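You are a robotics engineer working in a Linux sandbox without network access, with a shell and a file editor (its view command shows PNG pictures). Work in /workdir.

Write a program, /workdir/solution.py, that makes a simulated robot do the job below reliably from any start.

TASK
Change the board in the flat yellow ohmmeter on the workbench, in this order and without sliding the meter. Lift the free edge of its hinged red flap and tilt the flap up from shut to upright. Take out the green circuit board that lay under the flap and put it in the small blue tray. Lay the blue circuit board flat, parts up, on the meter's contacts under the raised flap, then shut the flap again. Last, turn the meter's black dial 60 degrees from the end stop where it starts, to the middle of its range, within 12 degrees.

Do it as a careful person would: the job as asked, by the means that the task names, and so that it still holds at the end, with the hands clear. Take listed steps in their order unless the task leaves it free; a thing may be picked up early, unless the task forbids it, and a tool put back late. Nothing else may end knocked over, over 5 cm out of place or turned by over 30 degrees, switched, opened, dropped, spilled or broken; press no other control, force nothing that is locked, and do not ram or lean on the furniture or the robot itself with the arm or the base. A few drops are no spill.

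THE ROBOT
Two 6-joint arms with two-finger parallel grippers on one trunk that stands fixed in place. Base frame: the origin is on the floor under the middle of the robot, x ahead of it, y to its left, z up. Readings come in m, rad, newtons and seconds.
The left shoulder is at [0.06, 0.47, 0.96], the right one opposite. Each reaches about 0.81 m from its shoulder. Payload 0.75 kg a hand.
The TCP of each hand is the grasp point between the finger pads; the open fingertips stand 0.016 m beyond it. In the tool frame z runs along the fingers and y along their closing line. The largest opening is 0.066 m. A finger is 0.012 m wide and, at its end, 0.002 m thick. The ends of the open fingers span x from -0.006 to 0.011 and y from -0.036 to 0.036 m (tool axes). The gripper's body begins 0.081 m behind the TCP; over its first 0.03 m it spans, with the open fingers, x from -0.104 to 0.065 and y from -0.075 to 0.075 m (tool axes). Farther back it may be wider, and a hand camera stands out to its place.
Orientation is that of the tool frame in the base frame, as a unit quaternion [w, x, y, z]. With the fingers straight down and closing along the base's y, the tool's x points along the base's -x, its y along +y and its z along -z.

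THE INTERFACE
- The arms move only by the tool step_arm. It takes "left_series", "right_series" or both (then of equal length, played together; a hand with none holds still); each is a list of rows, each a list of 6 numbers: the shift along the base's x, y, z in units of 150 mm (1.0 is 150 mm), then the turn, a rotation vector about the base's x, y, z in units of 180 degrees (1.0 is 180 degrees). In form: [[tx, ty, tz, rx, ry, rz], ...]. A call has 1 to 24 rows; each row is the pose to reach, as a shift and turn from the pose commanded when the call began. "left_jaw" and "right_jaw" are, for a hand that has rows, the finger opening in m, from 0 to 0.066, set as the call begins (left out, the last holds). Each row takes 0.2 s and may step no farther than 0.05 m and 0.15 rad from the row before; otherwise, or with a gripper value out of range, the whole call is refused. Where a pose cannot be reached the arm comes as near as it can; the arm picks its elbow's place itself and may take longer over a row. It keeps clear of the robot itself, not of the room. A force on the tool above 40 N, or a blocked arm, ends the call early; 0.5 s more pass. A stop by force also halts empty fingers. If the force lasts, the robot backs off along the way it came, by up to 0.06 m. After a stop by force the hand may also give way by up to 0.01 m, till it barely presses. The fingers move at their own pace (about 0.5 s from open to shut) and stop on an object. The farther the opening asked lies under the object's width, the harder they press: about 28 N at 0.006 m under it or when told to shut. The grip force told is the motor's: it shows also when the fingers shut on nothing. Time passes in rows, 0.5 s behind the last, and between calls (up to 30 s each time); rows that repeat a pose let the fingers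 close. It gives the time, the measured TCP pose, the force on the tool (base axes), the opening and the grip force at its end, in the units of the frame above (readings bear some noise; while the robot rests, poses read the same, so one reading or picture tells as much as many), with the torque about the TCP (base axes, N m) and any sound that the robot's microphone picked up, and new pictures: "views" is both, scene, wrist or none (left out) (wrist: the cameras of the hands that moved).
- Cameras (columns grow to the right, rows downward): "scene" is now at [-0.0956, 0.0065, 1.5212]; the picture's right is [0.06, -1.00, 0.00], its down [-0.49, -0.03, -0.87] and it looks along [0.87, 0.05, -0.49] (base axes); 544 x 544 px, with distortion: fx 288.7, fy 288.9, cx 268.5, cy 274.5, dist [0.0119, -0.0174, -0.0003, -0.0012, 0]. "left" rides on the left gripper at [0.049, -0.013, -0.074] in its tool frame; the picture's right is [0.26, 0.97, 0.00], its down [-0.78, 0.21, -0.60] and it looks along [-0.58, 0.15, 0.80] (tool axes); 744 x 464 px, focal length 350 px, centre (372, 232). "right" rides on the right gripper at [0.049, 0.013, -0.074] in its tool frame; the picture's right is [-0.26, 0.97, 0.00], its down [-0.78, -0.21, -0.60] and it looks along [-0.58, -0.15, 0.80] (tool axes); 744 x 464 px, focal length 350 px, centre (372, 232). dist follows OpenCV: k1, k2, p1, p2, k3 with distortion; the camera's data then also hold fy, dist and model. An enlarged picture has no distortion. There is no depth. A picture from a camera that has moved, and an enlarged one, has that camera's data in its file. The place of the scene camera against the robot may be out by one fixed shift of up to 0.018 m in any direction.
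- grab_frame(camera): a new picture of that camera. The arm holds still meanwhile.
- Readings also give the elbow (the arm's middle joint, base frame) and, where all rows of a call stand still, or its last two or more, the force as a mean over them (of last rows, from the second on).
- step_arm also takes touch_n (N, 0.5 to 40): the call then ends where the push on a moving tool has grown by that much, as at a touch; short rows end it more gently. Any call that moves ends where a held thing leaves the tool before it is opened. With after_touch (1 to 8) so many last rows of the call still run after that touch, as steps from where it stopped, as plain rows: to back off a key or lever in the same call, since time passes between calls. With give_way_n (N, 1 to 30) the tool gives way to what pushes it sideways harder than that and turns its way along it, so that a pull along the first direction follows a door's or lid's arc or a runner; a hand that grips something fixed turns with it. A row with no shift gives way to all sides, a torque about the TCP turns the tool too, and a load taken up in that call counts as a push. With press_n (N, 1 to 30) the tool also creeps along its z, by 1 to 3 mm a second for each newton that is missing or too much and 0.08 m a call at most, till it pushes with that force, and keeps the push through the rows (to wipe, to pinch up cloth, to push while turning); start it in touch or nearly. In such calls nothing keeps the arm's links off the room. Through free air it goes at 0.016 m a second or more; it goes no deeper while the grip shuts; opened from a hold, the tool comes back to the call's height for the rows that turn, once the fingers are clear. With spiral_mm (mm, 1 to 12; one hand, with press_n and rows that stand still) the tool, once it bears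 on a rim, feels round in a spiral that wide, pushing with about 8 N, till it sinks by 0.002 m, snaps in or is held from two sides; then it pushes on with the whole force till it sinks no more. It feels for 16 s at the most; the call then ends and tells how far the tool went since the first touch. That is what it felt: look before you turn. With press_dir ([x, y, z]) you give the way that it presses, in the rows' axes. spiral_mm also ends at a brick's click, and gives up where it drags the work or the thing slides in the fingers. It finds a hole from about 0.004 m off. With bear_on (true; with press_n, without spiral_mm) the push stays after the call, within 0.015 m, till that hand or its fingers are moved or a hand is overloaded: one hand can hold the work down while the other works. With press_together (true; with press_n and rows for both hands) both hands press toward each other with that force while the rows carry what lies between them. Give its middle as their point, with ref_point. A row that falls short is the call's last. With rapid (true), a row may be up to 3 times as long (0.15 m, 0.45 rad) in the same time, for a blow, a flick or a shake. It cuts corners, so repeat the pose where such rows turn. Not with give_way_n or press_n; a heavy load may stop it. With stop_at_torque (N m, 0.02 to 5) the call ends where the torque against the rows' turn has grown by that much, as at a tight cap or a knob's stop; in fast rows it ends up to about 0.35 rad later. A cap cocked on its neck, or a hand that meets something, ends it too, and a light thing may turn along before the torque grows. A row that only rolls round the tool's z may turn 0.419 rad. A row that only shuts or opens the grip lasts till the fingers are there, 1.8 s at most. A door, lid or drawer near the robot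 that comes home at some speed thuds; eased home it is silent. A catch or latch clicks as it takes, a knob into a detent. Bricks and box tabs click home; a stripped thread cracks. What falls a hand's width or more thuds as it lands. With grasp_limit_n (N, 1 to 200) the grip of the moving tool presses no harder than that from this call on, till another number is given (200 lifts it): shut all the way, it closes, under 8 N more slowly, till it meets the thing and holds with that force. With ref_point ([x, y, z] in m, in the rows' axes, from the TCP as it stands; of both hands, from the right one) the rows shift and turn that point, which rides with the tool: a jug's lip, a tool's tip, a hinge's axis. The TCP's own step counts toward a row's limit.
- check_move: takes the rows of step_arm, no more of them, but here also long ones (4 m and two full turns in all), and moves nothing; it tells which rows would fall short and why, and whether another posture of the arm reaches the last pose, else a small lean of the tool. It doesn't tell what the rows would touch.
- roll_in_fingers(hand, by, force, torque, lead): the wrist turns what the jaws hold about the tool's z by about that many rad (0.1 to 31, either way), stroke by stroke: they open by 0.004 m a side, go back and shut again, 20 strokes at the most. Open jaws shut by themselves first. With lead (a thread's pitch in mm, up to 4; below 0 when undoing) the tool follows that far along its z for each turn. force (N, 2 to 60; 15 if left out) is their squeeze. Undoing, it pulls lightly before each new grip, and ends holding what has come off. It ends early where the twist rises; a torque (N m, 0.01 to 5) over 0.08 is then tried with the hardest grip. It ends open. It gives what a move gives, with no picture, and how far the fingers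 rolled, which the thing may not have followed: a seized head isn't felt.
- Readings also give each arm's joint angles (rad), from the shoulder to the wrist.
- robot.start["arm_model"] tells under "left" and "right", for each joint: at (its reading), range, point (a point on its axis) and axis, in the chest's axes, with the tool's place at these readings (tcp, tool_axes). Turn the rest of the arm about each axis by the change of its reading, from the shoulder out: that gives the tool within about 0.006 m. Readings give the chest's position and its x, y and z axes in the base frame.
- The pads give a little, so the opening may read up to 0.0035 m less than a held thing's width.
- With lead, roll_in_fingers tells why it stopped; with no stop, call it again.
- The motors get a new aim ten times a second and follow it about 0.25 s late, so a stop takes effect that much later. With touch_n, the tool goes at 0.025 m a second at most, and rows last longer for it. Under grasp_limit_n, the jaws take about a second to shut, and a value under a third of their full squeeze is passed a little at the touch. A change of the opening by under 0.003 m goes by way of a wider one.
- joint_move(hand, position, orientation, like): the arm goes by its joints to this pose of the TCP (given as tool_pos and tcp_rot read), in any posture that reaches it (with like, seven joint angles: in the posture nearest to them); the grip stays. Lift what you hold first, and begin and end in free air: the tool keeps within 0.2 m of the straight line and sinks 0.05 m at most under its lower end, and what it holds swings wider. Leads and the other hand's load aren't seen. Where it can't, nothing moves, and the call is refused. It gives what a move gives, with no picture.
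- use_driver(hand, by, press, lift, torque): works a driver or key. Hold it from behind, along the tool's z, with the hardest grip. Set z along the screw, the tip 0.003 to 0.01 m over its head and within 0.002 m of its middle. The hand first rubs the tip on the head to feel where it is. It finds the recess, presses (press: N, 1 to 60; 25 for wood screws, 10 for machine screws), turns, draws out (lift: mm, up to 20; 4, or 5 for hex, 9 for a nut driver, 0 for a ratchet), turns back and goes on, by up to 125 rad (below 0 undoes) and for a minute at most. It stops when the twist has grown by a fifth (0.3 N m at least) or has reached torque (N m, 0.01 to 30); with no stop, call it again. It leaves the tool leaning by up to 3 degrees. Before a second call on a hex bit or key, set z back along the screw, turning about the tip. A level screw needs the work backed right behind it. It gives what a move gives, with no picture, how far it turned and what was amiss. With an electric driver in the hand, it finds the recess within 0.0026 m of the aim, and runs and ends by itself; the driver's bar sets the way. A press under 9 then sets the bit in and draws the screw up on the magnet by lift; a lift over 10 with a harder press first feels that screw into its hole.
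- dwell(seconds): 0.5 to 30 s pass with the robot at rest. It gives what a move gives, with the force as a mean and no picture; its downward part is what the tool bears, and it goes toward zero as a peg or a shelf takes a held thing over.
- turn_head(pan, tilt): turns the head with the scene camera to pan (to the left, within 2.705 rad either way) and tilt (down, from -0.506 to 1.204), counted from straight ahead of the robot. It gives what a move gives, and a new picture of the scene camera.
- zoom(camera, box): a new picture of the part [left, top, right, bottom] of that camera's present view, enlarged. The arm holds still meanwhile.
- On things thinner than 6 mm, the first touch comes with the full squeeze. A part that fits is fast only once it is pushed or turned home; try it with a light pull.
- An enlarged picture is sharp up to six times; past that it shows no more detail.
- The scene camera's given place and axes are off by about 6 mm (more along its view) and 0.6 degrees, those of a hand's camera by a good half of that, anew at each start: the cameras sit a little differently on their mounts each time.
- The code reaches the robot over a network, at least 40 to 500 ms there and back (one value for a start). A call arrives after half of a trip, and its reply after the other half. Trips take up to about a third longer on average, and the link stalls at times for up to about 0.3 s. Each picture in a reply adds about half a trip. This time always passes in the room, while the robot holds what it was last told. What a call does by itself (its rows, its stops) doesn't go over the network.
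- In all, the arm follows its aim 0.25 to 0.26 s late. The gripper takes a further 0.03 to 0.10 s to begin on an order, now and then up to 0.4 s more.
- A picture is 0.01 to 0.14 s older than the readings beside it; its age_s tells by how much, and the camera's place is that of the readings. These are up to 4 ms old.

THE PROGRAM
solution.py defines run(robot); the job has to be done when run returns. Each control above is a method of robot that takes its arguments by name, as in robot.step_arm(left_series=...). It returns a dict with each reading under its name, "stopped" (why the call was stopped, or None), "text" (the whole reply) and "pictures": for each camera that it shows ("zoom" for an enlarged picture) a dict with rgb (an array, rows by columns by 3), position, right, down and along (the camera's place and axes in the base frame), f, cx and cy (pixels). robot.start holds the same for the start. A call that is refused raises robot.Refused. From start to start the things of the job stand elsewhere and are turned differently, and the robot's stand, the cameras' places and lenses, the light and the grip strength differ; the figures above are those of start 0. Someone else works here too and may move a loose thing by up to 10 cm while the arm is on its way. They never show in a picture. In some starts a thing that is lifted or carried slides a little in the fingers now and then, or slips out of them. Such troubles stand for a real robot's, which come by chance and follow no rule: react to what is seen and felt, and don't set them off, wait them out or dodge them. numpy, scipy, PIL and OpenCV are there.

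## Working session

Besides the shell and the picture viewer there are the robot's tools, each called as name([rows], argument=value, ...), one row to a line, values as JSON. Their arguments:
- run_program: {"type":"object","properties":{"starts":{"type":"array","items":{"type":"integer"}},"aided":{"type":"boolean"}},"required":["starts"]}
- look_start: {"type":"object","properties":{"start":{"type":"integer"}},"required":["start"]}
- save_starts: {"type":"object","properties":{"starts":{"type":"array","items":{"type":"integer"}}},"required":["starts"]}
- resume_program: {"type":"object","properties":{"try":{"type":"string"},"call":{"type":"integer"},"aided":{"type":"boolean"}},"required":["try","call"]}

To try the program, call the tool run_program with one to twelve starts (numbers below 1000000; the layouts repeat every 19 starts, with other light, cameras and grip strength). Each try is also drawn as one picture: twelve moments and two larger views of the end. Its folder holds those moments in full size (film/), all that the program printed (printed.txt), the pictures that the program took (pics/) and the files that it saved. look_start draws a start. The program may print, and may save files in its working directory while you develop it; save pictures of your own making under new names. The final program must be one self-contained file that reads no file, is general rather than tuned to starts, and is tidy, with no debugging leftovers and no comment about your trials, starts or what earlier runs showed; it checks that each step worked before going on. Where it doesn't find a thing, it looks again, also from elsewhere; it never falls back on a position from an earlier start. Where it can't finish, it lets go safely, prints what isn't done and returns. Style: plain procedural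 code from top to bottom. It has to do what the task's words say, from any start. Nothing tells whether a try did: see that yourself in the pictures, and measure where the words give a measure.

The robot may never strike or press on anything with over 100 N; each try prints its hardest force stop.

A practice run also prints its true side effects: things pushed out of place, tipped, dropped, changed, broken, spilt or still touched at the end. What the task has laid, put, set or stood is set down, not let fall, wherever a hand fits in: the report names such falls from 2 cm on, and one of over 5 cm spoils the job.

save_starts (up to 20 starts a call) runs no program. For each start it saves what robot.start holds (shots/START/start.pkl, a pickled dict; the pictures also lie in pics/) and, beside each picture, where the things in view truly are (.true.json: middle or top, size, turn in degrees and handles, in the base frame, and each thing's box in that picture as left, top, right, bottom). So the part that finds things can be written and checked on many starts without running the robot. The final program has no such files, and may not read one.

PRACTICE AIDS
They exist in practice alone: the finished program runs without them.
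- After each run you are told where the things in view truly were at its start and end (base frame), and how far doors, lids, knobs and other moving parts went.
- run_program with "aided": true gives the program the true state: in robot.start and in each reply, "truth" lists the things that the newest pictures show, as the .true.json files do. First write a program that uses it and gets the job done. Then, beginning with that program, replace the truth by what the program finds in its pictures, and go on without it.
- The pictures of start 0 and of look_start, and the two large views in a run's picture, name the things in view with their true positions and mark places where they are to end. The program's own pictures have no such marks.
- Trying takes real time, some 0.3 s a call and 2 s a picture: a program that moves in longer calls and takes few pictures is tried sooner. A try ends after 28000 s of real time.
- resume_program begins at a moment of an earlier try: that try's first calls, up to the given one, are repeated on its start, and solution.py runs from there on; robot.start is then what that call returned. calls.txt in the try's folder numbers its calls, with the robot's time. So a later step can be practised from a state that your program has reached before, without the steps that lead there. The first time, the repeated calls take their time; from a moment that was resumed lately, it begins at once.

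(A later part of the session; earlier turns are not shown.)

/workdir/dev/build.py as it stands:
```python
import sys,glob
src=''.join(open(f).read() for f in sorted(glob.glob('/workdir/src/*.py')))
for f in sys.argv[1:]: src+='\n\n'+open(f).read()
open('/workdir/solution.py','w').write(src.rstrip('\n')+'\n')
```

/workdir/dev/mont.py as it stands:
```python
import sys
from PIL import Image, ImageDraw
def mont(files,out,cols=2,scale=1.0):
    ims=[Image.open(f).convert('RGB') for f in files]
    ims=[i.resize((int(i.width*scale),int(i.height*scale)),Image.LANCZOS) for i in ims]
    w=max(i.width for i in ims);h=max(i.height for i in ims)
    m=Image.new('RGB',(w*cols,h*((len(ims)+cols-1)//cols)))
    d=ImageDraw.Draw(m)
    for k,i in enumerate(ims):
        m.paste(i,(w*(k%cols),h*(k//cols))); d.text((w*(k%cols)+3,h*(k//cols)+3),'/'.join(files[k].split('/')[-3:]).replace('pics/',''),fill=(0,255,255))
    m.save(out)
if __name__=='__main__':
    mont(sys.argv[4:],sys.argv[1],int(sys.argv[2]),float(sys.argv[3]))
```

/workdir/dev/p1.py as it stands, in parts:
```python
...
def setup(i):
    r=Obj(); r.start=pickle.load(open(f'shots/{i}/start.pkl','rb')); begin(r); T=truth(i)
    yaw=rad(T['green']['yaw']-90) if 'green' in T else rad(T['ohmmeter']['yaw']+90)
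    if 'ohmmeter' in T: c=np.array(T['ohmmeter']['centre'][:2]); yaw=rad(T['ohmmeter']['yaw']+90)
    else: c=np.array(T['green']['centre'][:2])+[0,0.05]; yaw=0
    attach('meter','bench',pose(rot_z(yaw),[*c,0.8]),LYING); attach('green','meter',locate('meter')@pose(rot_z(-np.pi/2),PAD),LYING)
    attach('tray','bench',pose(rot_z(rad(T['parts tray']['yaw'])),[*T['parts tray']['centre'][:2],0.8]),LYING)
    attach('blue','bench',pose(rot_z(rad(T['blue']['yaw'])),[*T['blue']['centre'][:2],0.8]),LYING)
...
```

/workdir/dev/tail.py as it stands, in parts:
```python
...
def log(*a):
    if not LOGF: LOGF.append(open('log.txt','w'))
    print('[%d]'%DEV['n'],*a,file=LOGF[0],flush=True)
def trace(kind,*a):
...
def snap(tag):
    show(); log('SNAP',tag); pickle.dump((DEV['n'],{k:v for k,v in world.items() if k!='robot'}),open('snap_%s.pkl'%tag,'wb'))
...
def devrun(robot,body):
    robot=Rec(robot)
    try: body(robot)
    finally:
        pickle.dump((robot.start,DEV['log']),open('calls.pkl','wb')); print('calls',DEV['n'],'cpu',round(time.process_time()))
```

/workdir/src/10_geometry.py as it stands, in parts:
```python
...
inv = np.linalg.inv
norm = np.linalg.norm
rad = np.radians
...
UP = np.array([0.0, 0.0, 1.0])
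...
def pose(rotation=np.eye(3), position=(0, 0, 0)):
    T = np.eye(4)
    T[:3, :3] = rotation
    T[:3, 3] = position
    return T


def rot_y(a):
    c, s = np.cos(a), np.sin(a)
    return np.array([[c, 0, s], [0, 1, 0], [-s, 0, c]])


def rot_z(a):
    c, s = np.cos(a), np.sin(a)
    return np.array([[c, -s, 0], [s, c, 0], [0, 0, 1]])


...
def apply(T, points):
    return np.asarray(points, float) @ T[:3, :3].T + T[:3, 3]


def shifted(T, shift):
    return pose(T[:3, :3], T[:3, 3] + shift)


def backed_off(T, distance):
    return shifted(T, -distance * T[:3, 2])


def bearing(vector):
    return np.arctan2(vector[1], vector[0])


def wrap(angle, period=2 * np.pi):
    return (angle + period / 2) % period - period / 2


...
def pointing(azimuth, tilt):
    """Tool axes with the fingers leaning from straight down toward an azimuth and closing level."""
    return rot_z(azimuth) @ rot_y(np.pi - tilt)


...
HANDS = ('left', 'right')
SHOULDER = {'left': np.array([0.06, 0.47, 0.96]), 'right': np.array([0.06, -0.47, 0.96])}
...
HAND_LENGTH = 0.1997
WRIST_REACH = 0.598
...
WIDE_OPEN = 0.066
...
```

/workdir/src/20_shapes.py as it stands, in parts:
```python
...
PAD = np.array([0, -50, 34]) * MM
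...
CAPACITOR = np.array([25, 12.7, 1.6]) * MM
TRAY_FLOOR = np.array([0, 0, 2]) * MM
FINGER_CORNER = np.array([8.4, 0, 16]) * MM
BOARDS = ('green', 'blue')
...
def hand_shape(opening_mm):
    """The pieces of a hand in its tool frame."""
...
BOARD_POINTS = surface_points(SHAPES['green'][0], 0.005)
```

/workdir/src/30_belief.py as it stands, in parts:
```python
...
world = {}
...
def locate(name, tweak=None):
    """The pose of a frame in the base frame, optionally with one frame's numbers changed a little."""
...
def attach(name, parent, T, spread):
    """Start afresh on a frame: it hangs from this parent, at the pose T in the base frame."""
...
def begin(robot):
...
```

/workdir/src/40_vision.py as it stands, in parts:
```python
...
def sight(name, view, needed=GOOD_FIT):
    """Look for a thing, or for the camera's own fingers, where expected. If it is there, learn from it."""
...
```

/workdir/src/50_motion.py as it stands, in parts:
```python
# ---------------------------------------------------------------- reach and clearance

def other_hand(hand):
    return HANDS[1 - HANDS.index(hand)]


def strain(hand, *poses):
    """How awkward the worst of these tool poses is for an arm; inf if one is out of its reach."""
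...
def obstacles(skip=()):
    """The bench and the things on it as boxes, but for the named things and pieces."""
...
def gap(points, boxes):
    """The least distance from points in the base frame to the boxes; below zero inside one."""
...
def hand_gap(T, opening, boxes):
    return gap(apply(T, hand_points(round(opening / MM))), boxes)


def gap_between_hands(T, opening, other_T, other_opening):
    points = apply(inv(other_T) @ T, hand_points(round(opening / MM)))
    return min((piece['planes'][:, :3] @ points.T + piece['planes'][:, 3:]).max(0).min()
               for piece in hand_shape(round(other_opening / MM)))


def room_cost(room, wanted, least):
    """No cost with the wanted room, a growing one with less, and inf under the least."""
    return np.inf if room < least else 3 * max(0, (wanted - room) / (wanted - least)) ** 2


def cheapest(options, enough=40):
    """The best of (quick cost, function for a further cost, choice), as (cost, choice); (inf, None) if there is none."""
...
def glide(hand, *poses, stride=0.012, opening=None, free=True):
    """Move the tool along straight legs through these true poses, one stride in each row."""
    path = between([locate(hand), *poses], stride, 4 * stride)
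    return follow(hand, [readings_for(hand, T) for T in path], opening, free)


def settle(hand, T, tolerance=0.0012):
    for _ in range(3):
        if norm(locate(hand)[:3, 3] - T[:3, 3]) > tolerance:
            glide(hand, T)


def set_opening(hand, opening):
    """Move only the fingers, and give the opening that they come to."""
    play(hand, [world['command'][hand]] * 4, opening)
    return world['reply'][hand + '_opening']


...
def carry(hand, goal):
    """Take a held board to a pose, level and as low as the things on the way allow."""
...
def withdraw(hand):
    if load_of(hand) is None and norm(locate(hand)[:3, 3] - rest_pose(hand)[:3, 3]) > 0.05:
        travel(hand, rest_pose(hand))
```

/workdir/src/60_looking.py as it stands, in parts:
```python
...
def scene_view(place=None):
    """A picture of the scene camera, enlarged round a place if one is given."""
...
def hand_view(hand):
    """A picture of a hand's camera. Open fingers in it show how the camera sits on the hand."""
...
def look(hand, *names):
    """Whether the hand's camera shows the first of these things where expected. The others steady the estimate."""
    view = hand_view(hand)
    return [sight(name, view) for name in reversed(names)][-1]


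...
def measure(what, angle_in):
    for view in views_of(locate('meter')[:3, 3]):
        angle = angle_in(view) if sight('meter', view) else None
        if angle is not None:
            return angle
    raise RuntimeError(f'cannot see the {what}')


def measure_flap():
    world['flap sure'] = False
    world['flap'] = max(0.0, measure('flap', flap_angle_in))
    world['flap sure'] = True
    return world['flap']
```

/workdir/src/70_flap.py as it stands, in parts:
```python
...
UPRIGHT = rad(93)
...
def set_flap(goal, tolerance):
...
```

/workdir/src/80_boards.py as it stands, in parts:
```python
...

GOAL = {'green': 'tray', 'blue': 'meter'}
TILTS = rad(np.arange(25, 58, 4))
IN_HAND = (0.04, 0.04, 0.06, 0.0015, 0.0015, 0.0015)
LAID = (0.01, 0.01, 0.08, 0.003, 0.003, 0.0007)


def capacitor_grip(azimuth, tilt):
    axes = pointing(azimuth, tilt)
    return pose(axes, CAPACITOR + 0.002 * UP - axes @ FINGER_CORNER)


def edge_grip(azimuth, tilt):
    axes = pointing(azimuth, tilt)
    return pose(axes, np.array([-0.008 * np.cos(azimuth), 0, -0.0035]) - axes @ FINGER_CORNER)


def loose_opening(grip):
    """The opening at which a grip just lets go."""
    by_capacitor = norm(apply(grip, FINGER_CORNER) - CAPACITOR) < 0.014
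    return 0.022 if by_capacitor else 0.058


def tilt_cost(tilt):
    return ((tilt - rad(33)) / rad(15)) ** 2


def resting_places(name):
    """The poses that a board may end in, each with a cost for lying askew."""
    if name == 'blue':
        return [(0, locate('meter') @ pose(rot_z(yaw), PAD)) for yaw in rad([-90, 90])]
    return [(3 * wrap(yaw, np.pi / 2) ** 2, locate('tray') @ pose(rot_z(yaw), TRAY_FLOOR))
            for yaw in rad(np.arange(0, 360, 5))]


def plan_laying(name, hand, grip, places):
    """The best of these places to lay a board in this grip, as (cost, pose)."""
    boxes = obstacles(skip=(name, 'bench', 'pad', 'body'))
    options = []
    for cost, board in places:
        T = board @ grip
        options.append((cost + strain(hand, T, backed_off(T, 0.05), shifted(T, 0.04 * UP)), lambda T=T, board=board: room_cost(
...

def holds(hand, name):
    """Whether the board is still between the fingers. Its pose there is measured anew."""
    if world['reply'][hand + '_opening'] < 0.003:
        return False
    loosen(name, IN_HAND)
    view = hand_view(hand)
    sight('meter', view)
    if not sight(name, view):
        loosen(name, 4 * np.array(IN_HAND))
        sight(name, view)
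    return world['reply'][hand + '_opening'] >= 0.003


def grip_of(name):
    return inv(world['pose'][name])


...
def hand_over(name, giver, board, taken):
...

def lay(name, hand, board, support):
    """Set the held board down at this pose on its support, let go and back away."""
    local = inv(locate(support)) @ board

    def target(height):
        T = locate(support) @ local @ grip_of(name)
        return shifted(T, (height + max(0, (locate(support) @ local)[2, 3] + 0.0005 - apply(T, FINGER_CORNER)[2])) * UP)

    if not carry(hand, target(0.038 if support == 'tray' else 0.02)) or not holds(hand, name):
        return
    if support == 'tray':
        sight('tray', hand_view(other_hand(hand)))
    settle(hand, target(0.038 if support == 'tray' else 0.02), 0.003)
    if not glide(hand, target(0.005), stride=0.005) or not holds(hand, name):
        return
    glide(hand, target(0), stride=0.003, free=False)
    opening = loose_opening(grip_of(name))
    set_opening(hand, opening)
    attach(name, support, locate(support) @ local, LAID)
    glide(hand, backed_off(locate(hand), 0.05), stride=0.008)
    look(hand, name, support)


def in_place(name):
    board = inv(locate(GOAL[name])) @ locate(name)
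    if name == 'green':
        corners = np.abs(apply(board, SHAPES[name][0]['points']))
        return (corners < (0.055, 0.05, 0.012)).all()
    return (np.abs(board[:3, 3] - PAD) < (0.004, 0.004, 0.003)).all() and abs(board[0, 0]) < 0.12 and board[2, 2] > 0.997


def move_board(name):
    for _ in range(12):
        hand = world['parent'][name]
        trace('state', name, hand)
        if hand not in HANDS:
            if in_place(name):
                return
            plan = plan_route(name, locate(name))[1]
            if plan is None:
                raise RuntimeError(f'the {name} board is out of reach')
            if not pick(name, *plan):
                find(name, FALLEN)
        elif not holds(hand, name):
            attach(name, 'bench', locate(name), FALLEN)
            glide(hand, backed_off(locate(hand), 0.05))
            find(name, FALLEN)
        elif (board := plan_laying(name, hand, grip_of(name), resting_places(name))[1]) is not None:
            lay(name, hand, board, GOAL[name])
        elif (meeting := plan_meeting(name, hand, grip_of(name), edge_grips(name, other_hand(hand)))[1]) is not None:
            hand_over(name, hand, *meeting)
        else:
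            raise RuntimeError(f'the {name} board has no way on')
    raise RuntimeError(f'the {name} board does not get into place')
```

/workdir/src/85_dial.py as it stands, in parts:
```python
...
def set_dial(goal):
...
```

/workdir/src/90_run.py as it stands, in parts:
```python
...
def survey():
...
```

```bash
cd /workdir && cat > dev/p3.py <<'E'
__name__='x'; exec(open('/workdir/dev/p1.py').read())
setup(0)
def eg(x,tilt): 
    axes=pointing(0,tilt); return pose(axes,np.array([x,0,-0.0035])-axes@FINGER_CORNER)
for x in (-0.008,-0.016):
  for tt in (29,37,45):
    print('x',x,'taker tilt',tt)
    for gt in (33,41,49,57,65):
        print('  giver tilt',gt,[round(1000*gap_between_hands(eg(x,rad(tt)),WIDE_OPEN,capacitor_grip(rad(a+90),rad(gt)),0.022)) for a in range(20,91,10)])
E
python3 dev/p3.py; python3 - <<'E'
import json,glob
for f in sorted(glob.glob('/workdir/shots/7/pics/*.true.json'))+sorted(glob.glob('/workdir/shots/0/pics/*.true.json')):
    for t in json.load(open(f))['things']: print(f[-22:],{k:v for k,v in t.items() if k!='box'})
E
```

```text
x -0.008 taker tilt 29
  giver tilt 33 [-17, -16, -17, -17, -16, -17, -19, -19]
  giver tilt 41 [-19, -19, -18, -17, -16, -14, -13, -13]
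  giver tilt 49 [-17, -15, -11, -7, -5, -3, -1, 2]
  giver tilt 57 [-3, -2, 0, 2, 5, 9, 14, 19]
  giver tilt 65 [6, 14, 16, 18, 22, 24, 22, 19]
x -0.008 taker tilt 37
  giver tilt 33 [-13, -14, -15, -14, -14, -13, -14, -14]
  giver tilt 41 [-7, -6, -6, -6, -4, -3, -1, 1]
  giver tilt 49 [-3, -1, 2, 5, 8, 11, 14, 17]
  giver tilt 57 [1, 5, 9, 14, 19, 24, 22, 20]
  giver tilt 65 [10, 20, 26, 28, 28, 26, 24, 21]
x -0.008 taker tilt 45
  giver tilt 33 [2, -2, -2, -3, -3, -1, -2, -1]
  giver tilt 41 [9, 6, 8, 9, 8, 9, 12, 15]
  giver tilt 49 [9, 13, 17, 18, 22, 23, 21, 19]
  giver tilt 57 [10, 21, 23, 27, 27, 26, 24, 20]
  giver tilt 65 [13, 20, 27, 29, 30, 28, 26, 24]
x -0.016 taker tilt 29
  giver tilt 33 [-18, -18, -18, -18, -18, -18, -18, -18]
  giver tilt 41 [-17, -15, -14, -13, -12, -10, -9, -8]
  giver tilt 49 [-14, -10, -4, -2, 0, 3, 5, 8]
  giver tilt 57 [0, 2, 4, 6, 10, 15, 20, 24]
  giver tilt 65 [8, 16, 19, 24, 28, 31, 29, 26]
x -0.016 taker tilt 37
  giver tilt 33 [-7, -7, -9, -11, -10, -9, -9, -9]
  giver tilt 41 [-1, 0, 0, 0, 0, 2, 4, 6]
  giver tilt 49 [3, 4, 6, 10, 14, 16, 19, 23]
  giver tilt 57 [5, 9, 14, 19, 25, 31, 29, 26]
  giver tilt 65 [12, 25, 31, 33, 34, 33, 31, 28]
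x -0.016 taker tilt 45
  giver tilt 33 [9, 5, 0, 2, 3, 4, 4, 4]
  giver tilt 41 [10, 13, 11, 14, 12, 14, 17, 20]
  giver tilt 49 [14, 20, 21, 22, 27, 28, 27, 25]
  giver tilt 57 [16, 26, 29, 32, 33, 32, 30, 27]
  giver tilt 65 [17, 28, 33, 35, 36, 35, 33, 31]
ics/000_left.true.json {'name': 'ohmmeter clamp', 'centre': [0.6, -0.045, 0.871], 'handles': [[0.558, -0.045, 0.88]], 'moves': 'turns', 'axis': [0.0, 1.0, 0.0], 'pivot': [0.656, -0.045, 0.87], 'now': -0.0, 'shut_open': [0.0, 100.0]}
ics/000_left.true.json {'name': 'circuit board', 'centre': [0.608, -0.045, 0.84], 'size': [0.07, 0.05, 0.013], 'yaw': 90.0, 'tilt': 0, 'foot_top_z': [0.834, 0.847]}
ics/000_left.true.json {'name': 'parts tray', 'centre': [0.588, 0.208, 0.812], 'size': [0.11, 0.1, 0.025], 'yaw': 90.0, 'tilt': 0, 'foot_top_z': [0.8, 0.825]}
ics/000_left.true.json {'name': 'circuit board', 'centre': [0.579, -0.165, 0.806], 'size': [0.07, 0.05, 0.013], 'yaw': 3.0, 'tilt': 0, 'foot_top_z': [0.8, 0.813]}
ics/000_left.true.json {'name': 'ohmmeter range dial', 'centre': [0.586, 0.05, 0.846], 'handles': [[0.586, 0.05, 0.849]], 'moves': 'turns', 'axis': [0.0, 0.0, -1.0], 'pivot': [0.586, 0.05, 0.832], 'now': -0.0, 'shut_open': [0.0, 120.0]}
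ics/000_left.true.json {'name': 'battery', 'centre': [0.59, -0.215, 0.807], 'size': [0.05, 0.014, 0.014], 'yaw': 180.0, 'tilt': 0, 'foot_top_z': [0.8, 0.814]}
cs/000_right.true.json {'name': 'ohmmeter clamp', 'centre': [0.6, -0.045, 0.871], 'handles': [[0.558, -0.045, 0.88]], 'moves': 'turns', 'axis': [0.0, 1.0, 0.0], 'pivot': [0.656, -0.045, 0.87], 'now': -0.0, 'shut_open': [0.0, 100.0]}
cs/000_right.true.json {'name': 'circuit board', 'centre': [0.608, -0.045, 0.84], 'size': [0.07, 0.05, 0.013], 'yaw': 90.0, 'tilt': 0, 'foot_top_z': [0.834, 0.847]}
cs/000_right.true.json {'name': 'parts tray', 'centre': [0.588, 0.208, 0.812], 'size': [0.11, 0.1, 0.025], 'yaw': 90.0, 'tilt': 0, 'foot_top_z': [0.8, 0.825]}
cs/000_right.true.json {'name': 'circuit board', 'centre': [0.579, -0.165, 0.806], 'size': [0.07, 0.05, 0.013], 'yaw': 3.0, 'tilt': 0, 'foot_top_z': [0.8, 0.813]}
cs/000_right.true.json {'name': 'ohmmeter range dial', 'centre': [0.586, 0.05, 0.846], 'handles': [[0.586, 0.05, 0.849]], 'moves': 'turns', 'axis': [0.0, 0.0, -1.0], 'pivot': [0.586, 0.05, 0.832], 'now': -0.0, 'shut_open': [0.0, 120.0]}
cs/000_right.true.json {'name': 'battery', 'centre': [0.59, -0.215, 0.807], 'size': [0.05, 0.014, 0.014], 'yaw': 180.0, 'tilt': 0, 'foot_top_z': [0.8, 0.814]}
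cs/000_scene.true.json {'name': 'ohmmeter clamp', 'centre': [0.6, -0.045, 0.871], 'handles': [[0.558, -0.045, 0.88]], 'moves': 'turns', 'axis': [0.0, 1.0, 0.0], 'pivot': [0.656, -0.045, 0.87], 'now': -0.0, 'shut_open': [0.0, 100.0]}
cs/000_scene.true.json {'name': 'circuit board', 'centre': [0.608, -0.045, 0.84], 'size': [0.07, 0.05, 0.013], 'yaw': 90.0, 'tilt': 0, 'foot_top_z': [0.834, 0.847]}
cs/000_scene.true.json {'name': 'parts tray', 'centre': [0.588, 0.208, 0.812], 'size': [0.11, 0.1, 0.025], 'yaw': 90.0, 'tilt': 0, 'foot_top_z': [0.8, 0.825]}
cs/000_scene.true.json {'name': 'circuit board', 'centre': [0.579, -0.165, 0.806], 'size': [0.07, 0.05, 0.013], 'yaw': 3.0, 'tilt': 0, 'foot_top_z': [0.8, 0.813]}
cs/000_scene.true.json {'name': 'ohmmeter range dial', 'centre': [0.586, 0.05, 0.846], 'handles': [[0.586, 0.05, 0.849]], 'moves': 'turns', 'axis': [0.0, 0.0, -1.0], 'pivot': [0.586, 0.05, 0.832], 'now': -0.0, 'shut_open': [0.0, 120.0]}
cs/000_scene.true.json {'name': 'battery', 'centre': [0.59, -0.215, 0.807], 'size': [0.05, 0.014, 0.014], 'yaw': 180.0, 'tilt': 0, 'foot_top_z': [0.8, 0.814]}
ics/000_left.true.json {'name': 'ohmmeter clamp', 'centre': [0.6, -0.088, 0.871], 'handles': [[0.558, -0.088, 0.88]], 'moves': 'turns', 'axis': [0.0, 1.0, 0.0], 'pivot': [0.656, -0.088, 0.87], 'now': -0.0, 'shut_open': [0.0, 100.0]}
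ics/000_left.true.json {'name': 'circuit board', 'centre': [0.608, -0.088, 0.84], 'size': [0.07, 0.05, 0.013], 'yaw': 90.0, 'tilt': 0, 'foot_top_z': [0.834, 0.847]}
ics/000_left.true.json {'name': 'parts tray', 'centre': [0.661, 0.14, 0.812], 'size': [0.11, 0.1, 0.025], 'yaw': -165.0, 'tilt': 0, 'foot_top_z': [0.8, 0.825]}
ics/000_left.true.json {'name': 'circuit board', 'centre': [0.69, -0.218, 0.806], 'size': [0.07, 0.05, 0.013], 'yaw': 134.0, 'tilt': 0, 'foot_top_z': [0.8, 0.813]}
ics/000_left.true.json {'name': 'ohmmeter range dial', 'centre': [0.586, 0.007, 0.846], 'handles': [[0.586, 0.007, 0.849]], 'moves': 'turns', 'axis': [0.0, 0.0, -1.0], 'pivot': [0.586, 0.007, 0.832], 'now': -0.0, 'shut_open': [0.0, 120.0]}
ics/000_left.true.json {'name': 'battery', 'centre': [0.59, -0.258, 0.807], 'size': [0.05, 0.014, 0.014], 'yaw': 180.0, 'tilt': 0, 'foot_top_z': [0.8, 0.814]}
ics/000_left.true.json {'name': 'ohmmeter', 'centre': [0.608, -0.038, 0.833], 'size': [0.19, 0.14, 0.066], 'yaw': -90.0, 'tilt': 0, 'foot_top_z': [0.8, 0.866]}
cs/000_right.true.json {'name': 'ohmmeter clamp', 'centre': [0.6, -0.088, 0.871], 'handles': [[0.558, -0.088, 0.88]], 'moves': 'turns', 'axis': [0.0, 1.0, 0.0], 'pivot': [0.656, -0.088, 0.87], 'now': -0.0, 'shut_open': [0.0, 100.0]}
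cs/000_right.true.json {'name': 'circuit board', 'centre': [0.608, -0.088, 0.84], 'size': [0.07, 0.05, 0.013], 'yaw': 90.0, 'tilt': 0, 'foot_top_z': [0.834, 0.847]}
cs/000_right.true.json {'name': 'parts tray', 'centre': [0.661, 0.14, 0.812], 'size': [0.11, 0.1, 0.025], 'yaw': -165.0, 'tilt': 0, 'foot_top_z': [0.8, 0.825]}
cs/000_right.true.json {'name': 'circuit board', 'centre': [0.69, -0.218, 0.806], 'size': [0.07, 0.05, 0.013], 'yaw': 134.0, 'tilt': 0, 'foot_top_z': [0.8, 0.813]}
cs/000_right.true.json {'name': 'ohmmeter range dial', 'centre': [0.586, 0.007, 0.846], 'handles': [[0.586, 0.007, 0.849]], 'moves': 'turns', 'axis': [0.0, 0.0, -1.0], 'pivot': [0.586, 0.007, 0.832], 'now': -0.0, 'shut_open': [0.0, 120.0]}
cs/000_right.true.json {'name': 'battery', 'centre': [0.59, -0.258, 0.807], 'size': [0.05, 0.014, 0.014], 'yaw': 180.0, 'tilt': 0, 'foot_top_z': [0.8, 0.814]}
cs/000_right.true.json {'name': 'ohmmeter', 'centre': [0.608, -0.038, 0.833], 'size': [0.19, 0.14, 0.066], 'yaw': -90.0, 'tilt': 0, 'foot_top_z': [0.8, 0.866]}
cs/000_scene.true.json {'name': 'ohmmeter clamp', 'centre': [0.6, -0.088, 0.871], 'handles': [[0.558, -0.088, 0.88]], 'moves': 'turns', 'axis': [0.0, 1.0, 0.0], 'pivot': [0.656, -0.088, 0.87], 'now': -0.0, 'shut_open': [0.0, 100.0]}
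cs/000_scene.true.json {'name': 'circuit board', 'centre': [0.608, -0.088, 0.84], 'size': [0.07, 0.05, 0.013], 'yaw': 90.0, 'tilt': 0, 'foot_top_z': [0.834, 0.847]}
cs/000_scene.true.json {'name': 'parts tray', 'centre': [0.661, 0.14, 0.812], 'size': [0.11, 0.1, 0.025], 'yaw': -165.0, 'tilt': 0, 'foot_top_z': [0.8, 0.825]}
cs/000_scene.true.json {'name': 'circuit board', 'centre': [0.69, -0.218, 0.806], 'size': [0.07, 0.05, 0.013], 'yaw': 134.0, 'tilt': 0, 'foot_top_z': [0.8, 0.813]}
cs/000_scene.true.json {'name': 'ohmmeter range dial', 'centre': [0.586, 0.007, 0.846], 'handles': [[0.586, 0.007, 0.849]], 'moves': 'turns', 'axis': [0.0, 0.0, -1.0], 'pivot': [0.586, 0.007, 0.832], 'now': -0.0, 'shut_open': [0.0, 120.0]}
cs/000_scene.true.json {'name': 'battery', 'centre': [0.59, -0.258, 0.807], 'size': [0.05, 0.014, 0.014], 'yaw': 180.0, 'tilt': 0, 'foot_top_z': [0.8, 0.814]}
cs/000_scene.true.json {'name': 'ohmmeter', 'centre': [0.608, -0.038, 0.833], 'size': [0.19, 0.14, 0.066], 'yaw': -90.0, 'tilt': 0, 'foot_top_z': [0.8, 0.866]}
```

```bash
cd /workdir && ls runs/006_start0/pics | grep png | tr '\n' ' '; python3 dev/mont.py /tmp/a.png 2 1 runs/008_start0/pics/043_zoom.png runs/008_start0/pics/028_zoom.png runs/008_start0/pics/013_zoom.png runs/008_start0/pics/069_zoom.png
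```

```text
000_left.png 000_right.png 000_scene.png 004_scene.png 005_zoom.png 006_zoom.png 007_zoom.png 009_right.png 012_right.png 015_right.png 019_right.png 023_right.png 027_right.png 031_right.png 034_right.png 038_right.png 042_right.png 046_right.png 049_right.png 053_right.png 057_right.png 061_right.png 065_right.png 070_left.png 073_left.png 076_left.png 080_left.png 084_left.png 088_left.png 
```

View /tmp/a.png

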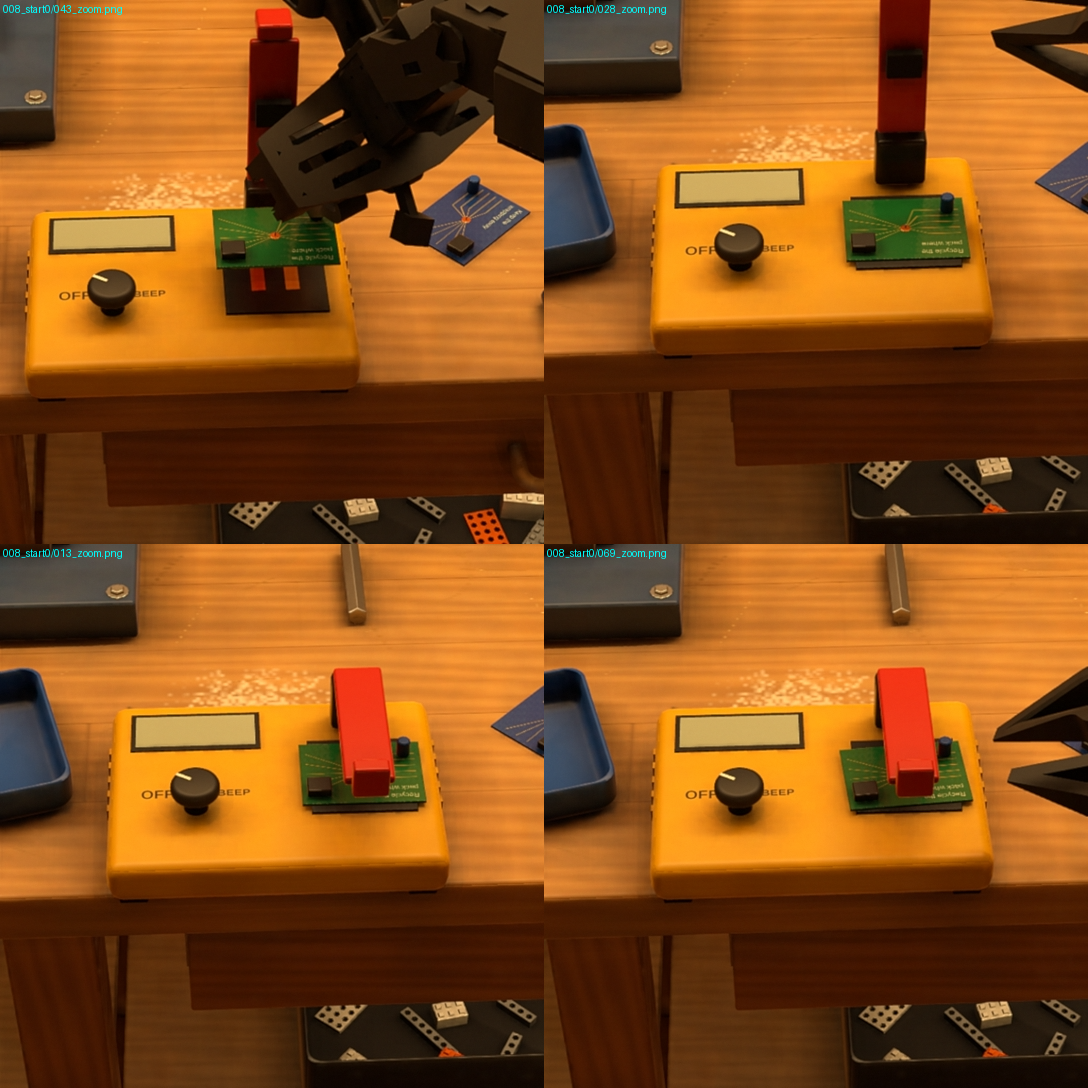

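```bash
cd /workdir && cp -r src /tmp/src_bak1 && python3 - <<'E'
import re
p='src/80_boards.py'; s=open(p).read()
a=s.index("GOAL = {"); b=s.index("def holds(")
new='''GOAL = {'green': 'tray', 'blue': 'meter'}
TILTS = rad(np.arange(25, 62, 4))
IN_HAND = (0.04, 0.04, 0.06, 0.0015, 0.0015, 0.0015)
LAID = (0.01, 0.01, 0.08, 0.003, 0.003, 0.0007)


def capacitor_grip(azimuth, tilt):
    axes = pointing(azimuth, tilt)
    return pose(axes, CAPACITOR + 0.002 * UP - axes @ FINGER_CORNER)


def edge_grip(azimuth, tilt):
    axes = pointing(azimuth, tilt)
    return pose(axes, np.array([-0.016 * np.cos(azimuth), 0, -0.0035]) - axes @ FINGER_CORNER)


def loose_opening(grip):
    """The opening at which a grip just lets go."""
    by_capacitor = norm(apply(grip, FINGER_CORNER) - CAPACITOR) < 0.014
    return 0.022 if by_capacitor else 0.056


def tilt_cost(tilt):
    return ((tilt - rad(33)) / rad(18)) ** 2


def resting_places(name):
    """The poses that a board may be let go in, each with a cost for being askew, off centre or not quite down."""
    support = locate(GOAL[name])
    if name == 'blue':
        return [(0, support @ pose(rot_z(yaw), PAD)) for yaw in rad([-90, 90])]
    return [(3 * wrap(yaw, np.pi / 2) ** 2 + 50 * abs(shift) + 300 * lift,
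             support @ pose(rot_z(yaw), TRAY_FLOOR) @ pose(position=(shift, 0, lift)))
            for yaw, shift, lift in itertools.product(rad(np.arange(0, 360, 7.5)), (-0.006, 0, 0.006), (0.002, 0.006, 0.01))]


def plan_laying(name, hand, grip, places):
    """The best of these places to lay a board in this grip, as (cost, pose)."""
    boxes = obstacles(skip=(name, 'bench', 'pad', 'body'))

    def further(board):
        T = board @ grip
        cost = strain(hand, T, backed_off(T, 0.05), shifted(T, 0.04 * UP))
        if cost == np.inf:
            return cost
        room = min(hand_gap(T, loose_opening(grip), boxes), gap(apply(board, BOARD_POINTS), boxes))
        return cost + room_cost(room, 0.009, 0.001)

    wrists = np.array([board for _, board in places]) @ backed_off(grip, HAND_LENGTH)[:, 3]
    near = norm(wrists[:, :3] - SHOULDER[hand], axis=1) < WRIST_REACH + 0.01
    return cheapest([(cost, functools.partial(further, board), board) for cost, board in itertools.compress(places, near)])


def edge_grips(name, hand):
    """The edge grips in which a hand can take a board to its goal, with their costs."""
    places = resting_places(name)
    grips = [(tilt_cost(tilt), edge_grip(azimuth, tilt)) for azimuth in (0, np.pi) for tilt in TILTS]
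    grips = [(cost + plan_laying(name, hand, grip, places)[0], grip) for cost, grip in grips]
    return [(cost, grip) for cost, grip in grips if cost < np.inf]


def plan_meeting(name, giver, grip, taker_grips):
    """Where to hold a board for the other hand, low over the bench, as (cost, (board pose, the taker's grip))."""
    taker = other_hand(giver)
    taker_grips = [(cost + room_cost(gap_between_hands(taken, WIDE_OPEN, grip, loose_opening(grip)), 0.022, 0.008), taken)
                   for cost, taken in taker_grips]
    taker_grips = sorted((entry for entry in taker_grips if entry[0] < np.inf), key=lambda entry: entry[0])[:2]
    boxes = obstacles(skip=(name,))
    meter = locate('meter')

    def further(board, taken):
        room = gap(apply(board, BOARD_POINTS), boxes)
        room = min(room, hand_gap(board @ grip, 0.022, boxes)) if room > 0.01 else room
        room = min(room, hand_gap(board @ taken, WIDE_OPEN, boxes)) if room > 0.01 else room
        return room_cost(room, 0.018, 0.01)

    options = []
    for back, side, lean, heading in itertools.product(
            (-0.03, -0.01), np.arange(-0.06, 0.22, 0.02), rad([0, 12, 24]), rad([40, 50, 60, 70] if taker_grips else [])):
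        yaw = heading * (1 if giver == 'right' else -1) - bearing(grip[:3, 2])
        board = pose(rot_y(-lean) @ rot_z(yaw), apply(meter, (back, side, 0.07)))
        giver_cost = strain(giver, board @ grip, backed_off(board @ grip, 0.05))
        for cost, taken in taker_grips if giver_cost < np.inf else []:
            cost += giver_cost + strain(taker, board @ taken, backed_off(board @ taken, 0.06)) - 20 * back + 2 * lean
            for rise in (-0.03, -0.015, 0, 0.015):
                raised = shifted(board, rise * UP)
                options.append((cost + 30 * rise + 1, functools.partial(further, raised, taken), (raised, taken)))
    return cheapest(options, 8)


def plan_pick(name, board, onward):
    """The best way to take a board from this pose, as (cost, (hand, grip)); onward gives the cost of what follows."""
    boxes = obstacles(skip=(name, 'bench', 'pad'))

    def further(hand, grip):
        T = board @ grip
        cost = room_cost(min(hand_gap(T, loose_opening(grip), boxes), over_clutter(T)), 0.006, 0.002)
        return cost + onward(hand, grip) if cost < np.inf else cost

    options = []
    for hand, azimuth, tilt in itertools.product(HANDS, rad(np.arange(0, 360, 5)), TILTS):
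        grip = capacitor_grip(azimuth, tilt)
        T = board @ grip
        cost = strain(hand, T, backed_off(T, 0.05), shifted(T, 0.03 * UP)) + tilt_cost(tilt)
        options.append((cost, functools.partial(further, hand, grip), (hand, grip)))
    return cheapest(options)


def plan_route(name, board):
    """The pick that brings a board from this pose to its goal: with one hand if possible, else with two."""
    places = resting_places(name)
    plan = plan_pick(name, board, lambda hand, grip: plan_laying(name, hand, grip, places)[0])
    if plan[1] is None:
        grips = {hand: edge_grips(name, other_hand(hand)) for hand in HANDS}
        plan = plan_pick(name, board, lambda hand, grip: plan_meeting(name, hand, grip, grips[hand])[0])
    return plan


'''
open(p,'w').write(s[:a]+new+s[b:])
p='src/50_motion.py'; s=open(p).read()
s=s.replace('''def gap_between_hands(''','''def over_clutter(T):
    """How far the body of a hand stays above the small things that may lie about on the bench."""
    body = np.vstack([piece['points'] for piece in hand_shape(0)[4:]])
    return apply(inv(locate('bench')) @ T, body)[:, 2].min() - CLUTTER_HEIGHT


def gap_between_hands(''')
s=s.replace('''# ---------------------------------------------------------------- reach and clearance
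''','''# ---------------------------------------------------------------- reach and clearance

CLUTTER_HEIGHT = 0.014

''')
open(p,'w').write(s)
E
cat > dev/p2.py <<'E'
__name__='x'; exec(open('/workdir/dev/p1.py').read())
def desc(T): return '%d/%d'%(round(np.degrees(wrap(bearing(T[:3,2])))),round(np.degrees(np.arccos(-T[2,2]))))
for i in (map(int,sys.argv[1:]) if sys.argv[1:] else range(19)):
    setup(i); world['flap']=UPRIGHT; o=[str(i)]
    for name in BOARDS:
        t=time.time(); c,p=plan_route(name,locate(name))
        if p is None: o.append(name+' NONE %.0fs'%(time.time()-t)); continue
        h,g=p; o.append('| %s %s c%.1f'%(h,desc(locate(name)@g),c))
        b=plan_laying(name,h,g,resting_places(name))[1]
        if b is None:
            b,g2=plan_meeting(name,h,g,edge_grips(name,other_hand(h)))[1]; o.append('meet %s lean %d %s %s gap %.0f'%(np.round((inv(locate('meter'))@b)[:3,3]*1000).astype(int),np.degrees(np.arccos(min(1,b[2,2]))),desc(b@g),desc(b@g2),1000*gap_between_hands(g2,WIDE_OPEN,g,0.022))); h=other_hand(h); g=g2
            b=plan_laying(name,h,g,resting_places(name))[1]
        o.append('lay %s z%.0f room %.0f %.0fs'%(desc(b@g),b[2,3]*1000-800,1000*hand_gap(b@g,loose_opening(g),obstacles(skip=(name,'bench','pad','body'))),time.time()-t))
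        attach(name,GOAL[name],b,LAID)
    print(*o,flush=True)
E
(python3 dev/p2.py 0 1 2 3 4 5 6 7 8 9 > /tmp/o1 & python3 dev/p2.py 10 11 12 13 14 15 16 17 18 > /tmp/o2; wait; cat /tmp/o1 /tmp/o2)
```

```text
0 | right 20/33 c7.4 meet [-30 -20  70] lean 0 50/33 -60/49 gap 19 lay 15/49 z12 room 3 16s | right 59/37 c0.0 lay 15/37 z34 room 37 0s
1 | left 40/33 c0.9 lay 133/33 z4 room 10 6s | left 28/33 c0.0 lay 55/33 z34 room 19 0s
2 | right 70/45 c6.3 meet [-30  40  70] lean 11 60/50 -77/42 gap 15 lay -62/41 z8 room 6 16s blue NONE 0s
3 | right 75/41 c7.7 meet [-30 120  55] lean 11 59/46 -83/45 gap 16 lay -44/45 z12 room 4 18s | right 58/45 c0.5 lay -20/45 z34 room 17 0s
4 | right 70/49 c6.5 meet [-30  40  70] lean 11 61/54 -75/39 gap 16 lay -18/37 z4 room 2 13s | right 23/45 c0.5 lay 30/45 z34 room 40 0s
5 | right 70/45 c6.3 meet [-30  60  70] lean 11 60/50 -77/42 gap 15 lay 14/41 z8 room 6 13s | right -3/45 c0.7 lay 75/45 z34 room 15 0s
6 | right 50/41 c7.4 meet [-30 120  55] lean 11 41/49 -78/46 gap 14 lay -38/45 z8 room 3 18s | right -10/33 c0.0 lay 15/33 z34 room 19 0s
7 | right 40/45 c6.3 meet [-30 -40  55] lean 0 70/45 -60/45 gap 18 lay 0/45 z8 room 3 16s | right -27/45 c0.4 lay 60/45 z34 room 28 0s
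8 | right 45/45 c6.9 meet [-30 120  55] lean 11 51/52 -64/49 gap 16 lay -66/45 z8 room 3 13s | right -72/33 c0.0 lay 25/33 z34 room 21 0s
9 | right 80/41 c6.7 meet [-10 140  55] lean 24 50/53 -76/46 gap 17 lay -81/45 z8 room 3 17s | right 43/33 c0.0 lay 15/33 z34 room 30 0s
10 | right 50/41 c7.2 meet [-30 120  55] lean 11 33/51 -88/44 gap 14 lay -3/45 z8 room 3 15s | right 34/33 c0.0 lay 20/33 z34 room 30 0s
11 | right 75/41 c10.0 meet [-30 100  70] lean 11 59/46 -81/41 gap 9 lay -31/41 z8 room 6 21s | right 38/33 c0.0 lay 20/33 z34 room 30 0s
12 | right 50/41 c7.1 meet [-30 120  55] lean 11 50/48 -69/48 gap 14 lay -87/45 z8 room 3 17s | right 18/33 c0.0 lay 5/33 z34 room 32 0s
13 | right 35/41 c7.4 meet [-30 120  55] lean 11 41/49 -66/53 gap 20 lay -7/49 z12 room 3 16s | right -29/33 c0.0 lay 60/33 z34 room 16 0s
14 | right 90/53 c9.7 lay 33/53 z12 room 1 2s | right -5/45 c0.5 lay 85/45 z34 room 8 0s
15 | right 70/41 c6.8 meet [-30 160  40] lean 11 59/46 -80/50 gap 21 lay 6/49 z12 room 3 14s | right 9/41 c0.2 lay 5/41 z34 room 20 0s
16 | right 95/53 c9.7 lay 40/53 z12 room 1 1s | right -40/33 c0.0 lay 60/33 z34 room 16 0s
17 | right 50/41 c7.1 meet [-30 120  55] lean 11 41/49 -78/46 gap 14 lay 0/45 z8 room 3 17s | right 13/49 c3.7 lay 90/49 z34 room 6 0s
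18 | right 50/49 c7.8 meet [-30 120  55] lean 24 55/60 -50/53 gap 16 lay -65/41 z8 room 6 13s | right 43/37 c0.0 lay 30/37 z34 room 38 0s
```

```bash
cd /workdir && python3 - <<'E'
p='src/80_boards.py'; s=open(p).read()
s=s.replace("""    boxes = obstacles(skip=(name, 'bench', 'pad', 'body'))

    def further(board):""","""    boxes = obstacles(skip=(name, 'bench', 'pad') + ('body',) * (name == 'blue'))

    def further(board):""")
open(p,'w').write(s)
s=open('dev/p2.py').read()
s=s.replace("def desc","""def edge_grip(azimuth,tilt):
    axes=pointing(0,tilt); return pose(axes,np.array([-0.0251,-0.01535,0.002])-axes@FINGER_CORNER)
def loose_opening(grip): return 0.022
WIDE_OPEN=0.028
def desc""",1).replace("for name in BOARDS","for name in BOARDS[:1]")
open('dev/p4.py','w').write(s)
E
(python3 dev/p4.py 0 1 2 3 4 5 6 7 8 9 > /tmp/o1 & python3 dev/p4.py 10 11 12 13 14 15 16 17 18 > /tmp/o2; wait; cat /tmp/o1 /tmp/o2)
```

```text
0 | right 25/37 c6.0 meet [-30   0  70] lean 0 50/37 -65/45 gap 21 lay 8/45 z12 room 6 17s
1 | left 40/33 c0.9 lay 133/33 z4 room 10 6s
2 | right 25/37 c5.7 meet [-30 -40  55] lean 0 60/37 -55/45 gap 21 lay 20/45 z12 room 6 14s
3 | right 20/37 c5.5 meet [-30  60  70] lean 0 40/37 -70/41 gap 12 lay -44/41 z4 room 4 17s
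4 | right 60/45 c4.4 meet [-10 -20  55] lean 11 60/50 -67/44 gap 20 lay -18/41 z4 room 4 12s
5 | right 25/37 c4.6 meet [-30 -40  55] lean 0 60/37 -55/45 gap 21 lay -76/45 z8 room 5 21s
6 | right 20/37 c6.5 meet [-30  40  70] lean 0 40/37 -70/41 gap 12 lay -38/41 z8 room 4 18s
7 | right 60/45 c4.1 meet [-10 -20  55] lean 11 60/50 -67/44 gap 20 lay -90/41 z4 room 4 17s
8 | right 35/41 c5.3 meet [-30 120  55] lean 11 33/51 -74/47 gap 18 lay 24/45 z8 room 5 15s
9 | right 25/37 c4.9 meet [-30 120  55] lean 11 32/47 -64/49 gap 21 lay 9/45 z8 room 5 21s
10 | right 25/37 c6.2 meet [-30  20  70] lean 0 50/37 -65/45 gap 21 lay -3/45 z12 room 6 17s
11 | right 25/37 c7.6 meet [-30  20  70] lean 0 50/37 -65/45 gap 21 lay 37/45 z12 room 3 19s
12 | right 30/37 c5.1 meet [-30 120  55] lean 11 32/47 -69/48 gap 20 lay 3/45 z8 room 5 15s
13 | right 30/37 c5.2 meet [-30 120  55] lean 11 32/47 -69/48 gap 20 lay -7/45 z8 room 5 13s
14 | right 90/53 c9.7 lay 33/53 z12 room 1 2s
15 | right 30/33 c4.6 meet [-10 160  40] lean 24 26/53 -60/53 gap 20 lay 6/45 z8 room 5 18s
16 | right 25/37 c6.2 meet [-30 120  55] lean 11 32/47 -64/49 gap 21 lay -70/45 z12 room 6 17s
17 | right 25/37 c6.2 meet [-30  20  70] lean 0 50/37 -65/45 gap 21 lay 0/45 z12 room 6 19s
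18 | right 60/45 c6.5 meet [-30 120  70] lean 24 53/57 -58/50 gap 20 lay -65/41 z8 room 4 17s
```

```bash
cd /workdir && python3 - <<'E'
p='src/80_boards.py'; s=open(p).read()
s=s.replace("(-0.006, 0, 0.006), (0.002, 0.006, 0.01))]","(-0.006, 0, 0.006), (0, 0.004, 0.008))]")
s=s.replace('''def plan_laying(name, hand, grip, places):
    """The best of these places to lay a board in this grip, as (cost, pose)."""
    boxes = obstacles(skip=(name, 'bench', 'pad') + ('body',) * (name == 'blue'))

    def further(board):
        T = board @ grip
        cost = strain(hand, T, backed_off(T, 0.05), shifted(T, 0.04 * UP))
        if cost == np.inf:
            return cost
        room = min(hand_gap(T, loose_opening(grip), boxes), gap(apply(board, BOARD_POINTS), boxes))
        return cost + room_cost(room, 0.009, 0.001)

    wrists = np.array([board for _, board in places]) @ backed_off(grip, HAND_LENGTH)[:, 3]
    near = norm(wrists[:, :3] - SHOULDER[hand], axis=1) < WRIST_REACH + 0.01
    return cheapest([(cost, functools.partial(further, board), board) for cost, board in itertools.compress(places, near)])
''','''def parking_places(name):
    """Poses on the pad for changing the grip on a board, each with a cost for the turn that is then left to do."""
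    period = np.pi if name == 'blue' else 2 * np.pi
    return [(4 * abs(wrap(yaw + np.pi / 2, period)), locate('meter') @ pose(rot_z(yaw), PAD - (0.01, 0, 0)))
            for yaw in rad(np.arange(0, 360, 10))]


def plan_laying(name, hand, grip, places):
    """The best of these places to let go of a board in this grip, as (cost, pose)."""
    boxes = obstacles(skip=(name, 'bench', 'pad'))
    under = max(0, -apply(grip, FINGER_CORNER)[2]) * UP

    def further(board):
        T = board @ grip
        cost = strain(hand, T, backed_off(T, 0.05), shifted(T, 0.04 * UP))
        if cost == np.inf:
            return cost
        room = min(hand_gap(T, loose_opening(grip), boxes), gap(apply(board, BOARD_POINTS + 0.004 * UP), boxes))
        return cost + room_cost(room, 0.006, 0.002)

    wrists = np.array([board for _, board in places]) @ backed_off(grip, HAND_LENGTH)[:, 3]
    near = norm(wrists[:, :3] - SHOULDER[hand], axis=1) < WRIST_REACH + 0.01
    places = [(cost, shifted(board, under)) for cost, board in itertools.compress(places, near)]
    return cheapest([(cost, functools.partial(further, board), board) for cost, board in places])
''')
s=s.replace('''    """The pick that brings a board from this pose to its goal: with one hand if possible, else with two."""
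    places = resting_places(name)
    plan = plan_pick(name, board, lambda hand, grip: plan_laying(name, hand, grip, places)[0])
    if plan[1] is None:
        grips = {hand: edge_grips(name, other_hand(hand)) for hand in HANDS}
        plan = plan_pick(name, board, lambda hand, grip: plan_meeting(name, hand, grip, grips[hand])[0])
    return plan
''','''    """The pick that brings a board from this pose to its goal: at one go, else by both hands, else by way of the pad."""
    places = resting_places(name)
    plan = plan_pick(name, board, lambda hand, grip: plan_laying(name, hand, grip, places)[0])
    if plan[1] is None:
        grips = {hand: edge_grips(name, other_hand(hand)) for hand in HANDS}
        plan = plan_pick(name, board, lambda hand, grip: plan_meeting(name, hand, grip, grips[hand])[0])
    if plan[1] is None:
        places = parking_places(name)
        plan = plan_pick(name, board, lambda hand, grip: plan_laying(name, hand, grip, places)[0])
    return plan
''')
a=s.index("def lay(name"); b=s.index("def in_place(")
s=s[:a]+'''def lay(name, hand, board, support):
    """Set the held board down at this pose on its support, let go and back away."""
    local = inv(locate(support)) @ board
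    floor = (TRAY_FLOOR if support == 'tray' else PAD)[2]
    hover = 0.042 - local[2, 3] if support == 'tray' else 0.02

    def target(height):
        return shifted(locate(support) @ local @ grip_of(name), height * UP)

    if not carry(hand, target(hover)) or not holds(hand, name):
        return
    if support == 'tray':
        views = [scene_view(locate('tray')[:3, 3]), hand_view(other_hand(hand))]
        if not any([sight('tray', view) for view in views]):
            trace('state', 'tray not seen')
    settle(hand, target(hover), 0.003)
    if not glide(hand, target(0.005), stride=0.005) or not holds(hand, name):
        return
    glide(hand, target(0), stride=0.003, free=False)
    set_opening(hand, loose_opening(grip_of(name)))
    attach(name, support, shifted(locate(support) @ local, (floor - local[2, 3]) * UP), LAID)
    glide(hand, backed_off(locate(hand), 0.05), stride=0.008)
    look(hand, name, support)


'''+s[b:]
s=s.replace('''            hand_over(name, hand, *meeting)
''','''            hand_over(name, hand, *meeting)
        elif (board := plan_laying(name, hand, grip_of(name), parking_places(name))[1]) is not None:
            lay(name, hand, board, 'meter')
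''')
open(p,'w').write(s)
E
cat > dev/e2.py <<'E'
def body(robot):
    begin(robot); survey(); snap('survey')
    log('dial',measure('dial',dial_angle_in)); measure_flap()
    set_flap(UPRIGHT,rad(6)); snap('open')
    move_board('green'); snap('green')
    move_board('blue'); snap('blue')
    set_flap(0,rad(3)); snap('shut')
    set_dial(0); snap('dial')
    for hand in HANDS: withdraw(hand)
    scene_view(locate('meter')[:3,3])
def run(robot): devrun(robot,body)
E
python3 dev/p2.py 0 2 14; python3 dev/build.py dev/tail.py dev/e2.py
```

```text
0 | right 20/33 c6.0 meet [-30 -20  70] lean 0 50/33 -60/49 gap 19 lay 15/49 z14 room 4 16s | right 59/37 c0.1 lay 15/37 z34 room 37 0s
Traceback (most recent call last):
  File "/workdir/dev/p2.py", line 11, in <module>
    b,g2=plan_meeting(name,h,g,edge_grips(name,other_hand(h)))[1]; o.append('meet %s lean %d %s %s gap %.0f'%(np.round((inv(locate('meter'))@b)[:3,3]*1000).astype(int),np.degrees(np.arccos(min(1,b[2,2]))),desc(b@g),desc(b@g2),1000*gap_between_hands(g2,WIDE_OPEN,g,0.022))); h=other_hand(h); g=g2
    ^^^^
TypeError: cannot unpack non-iterable NoneType object
```

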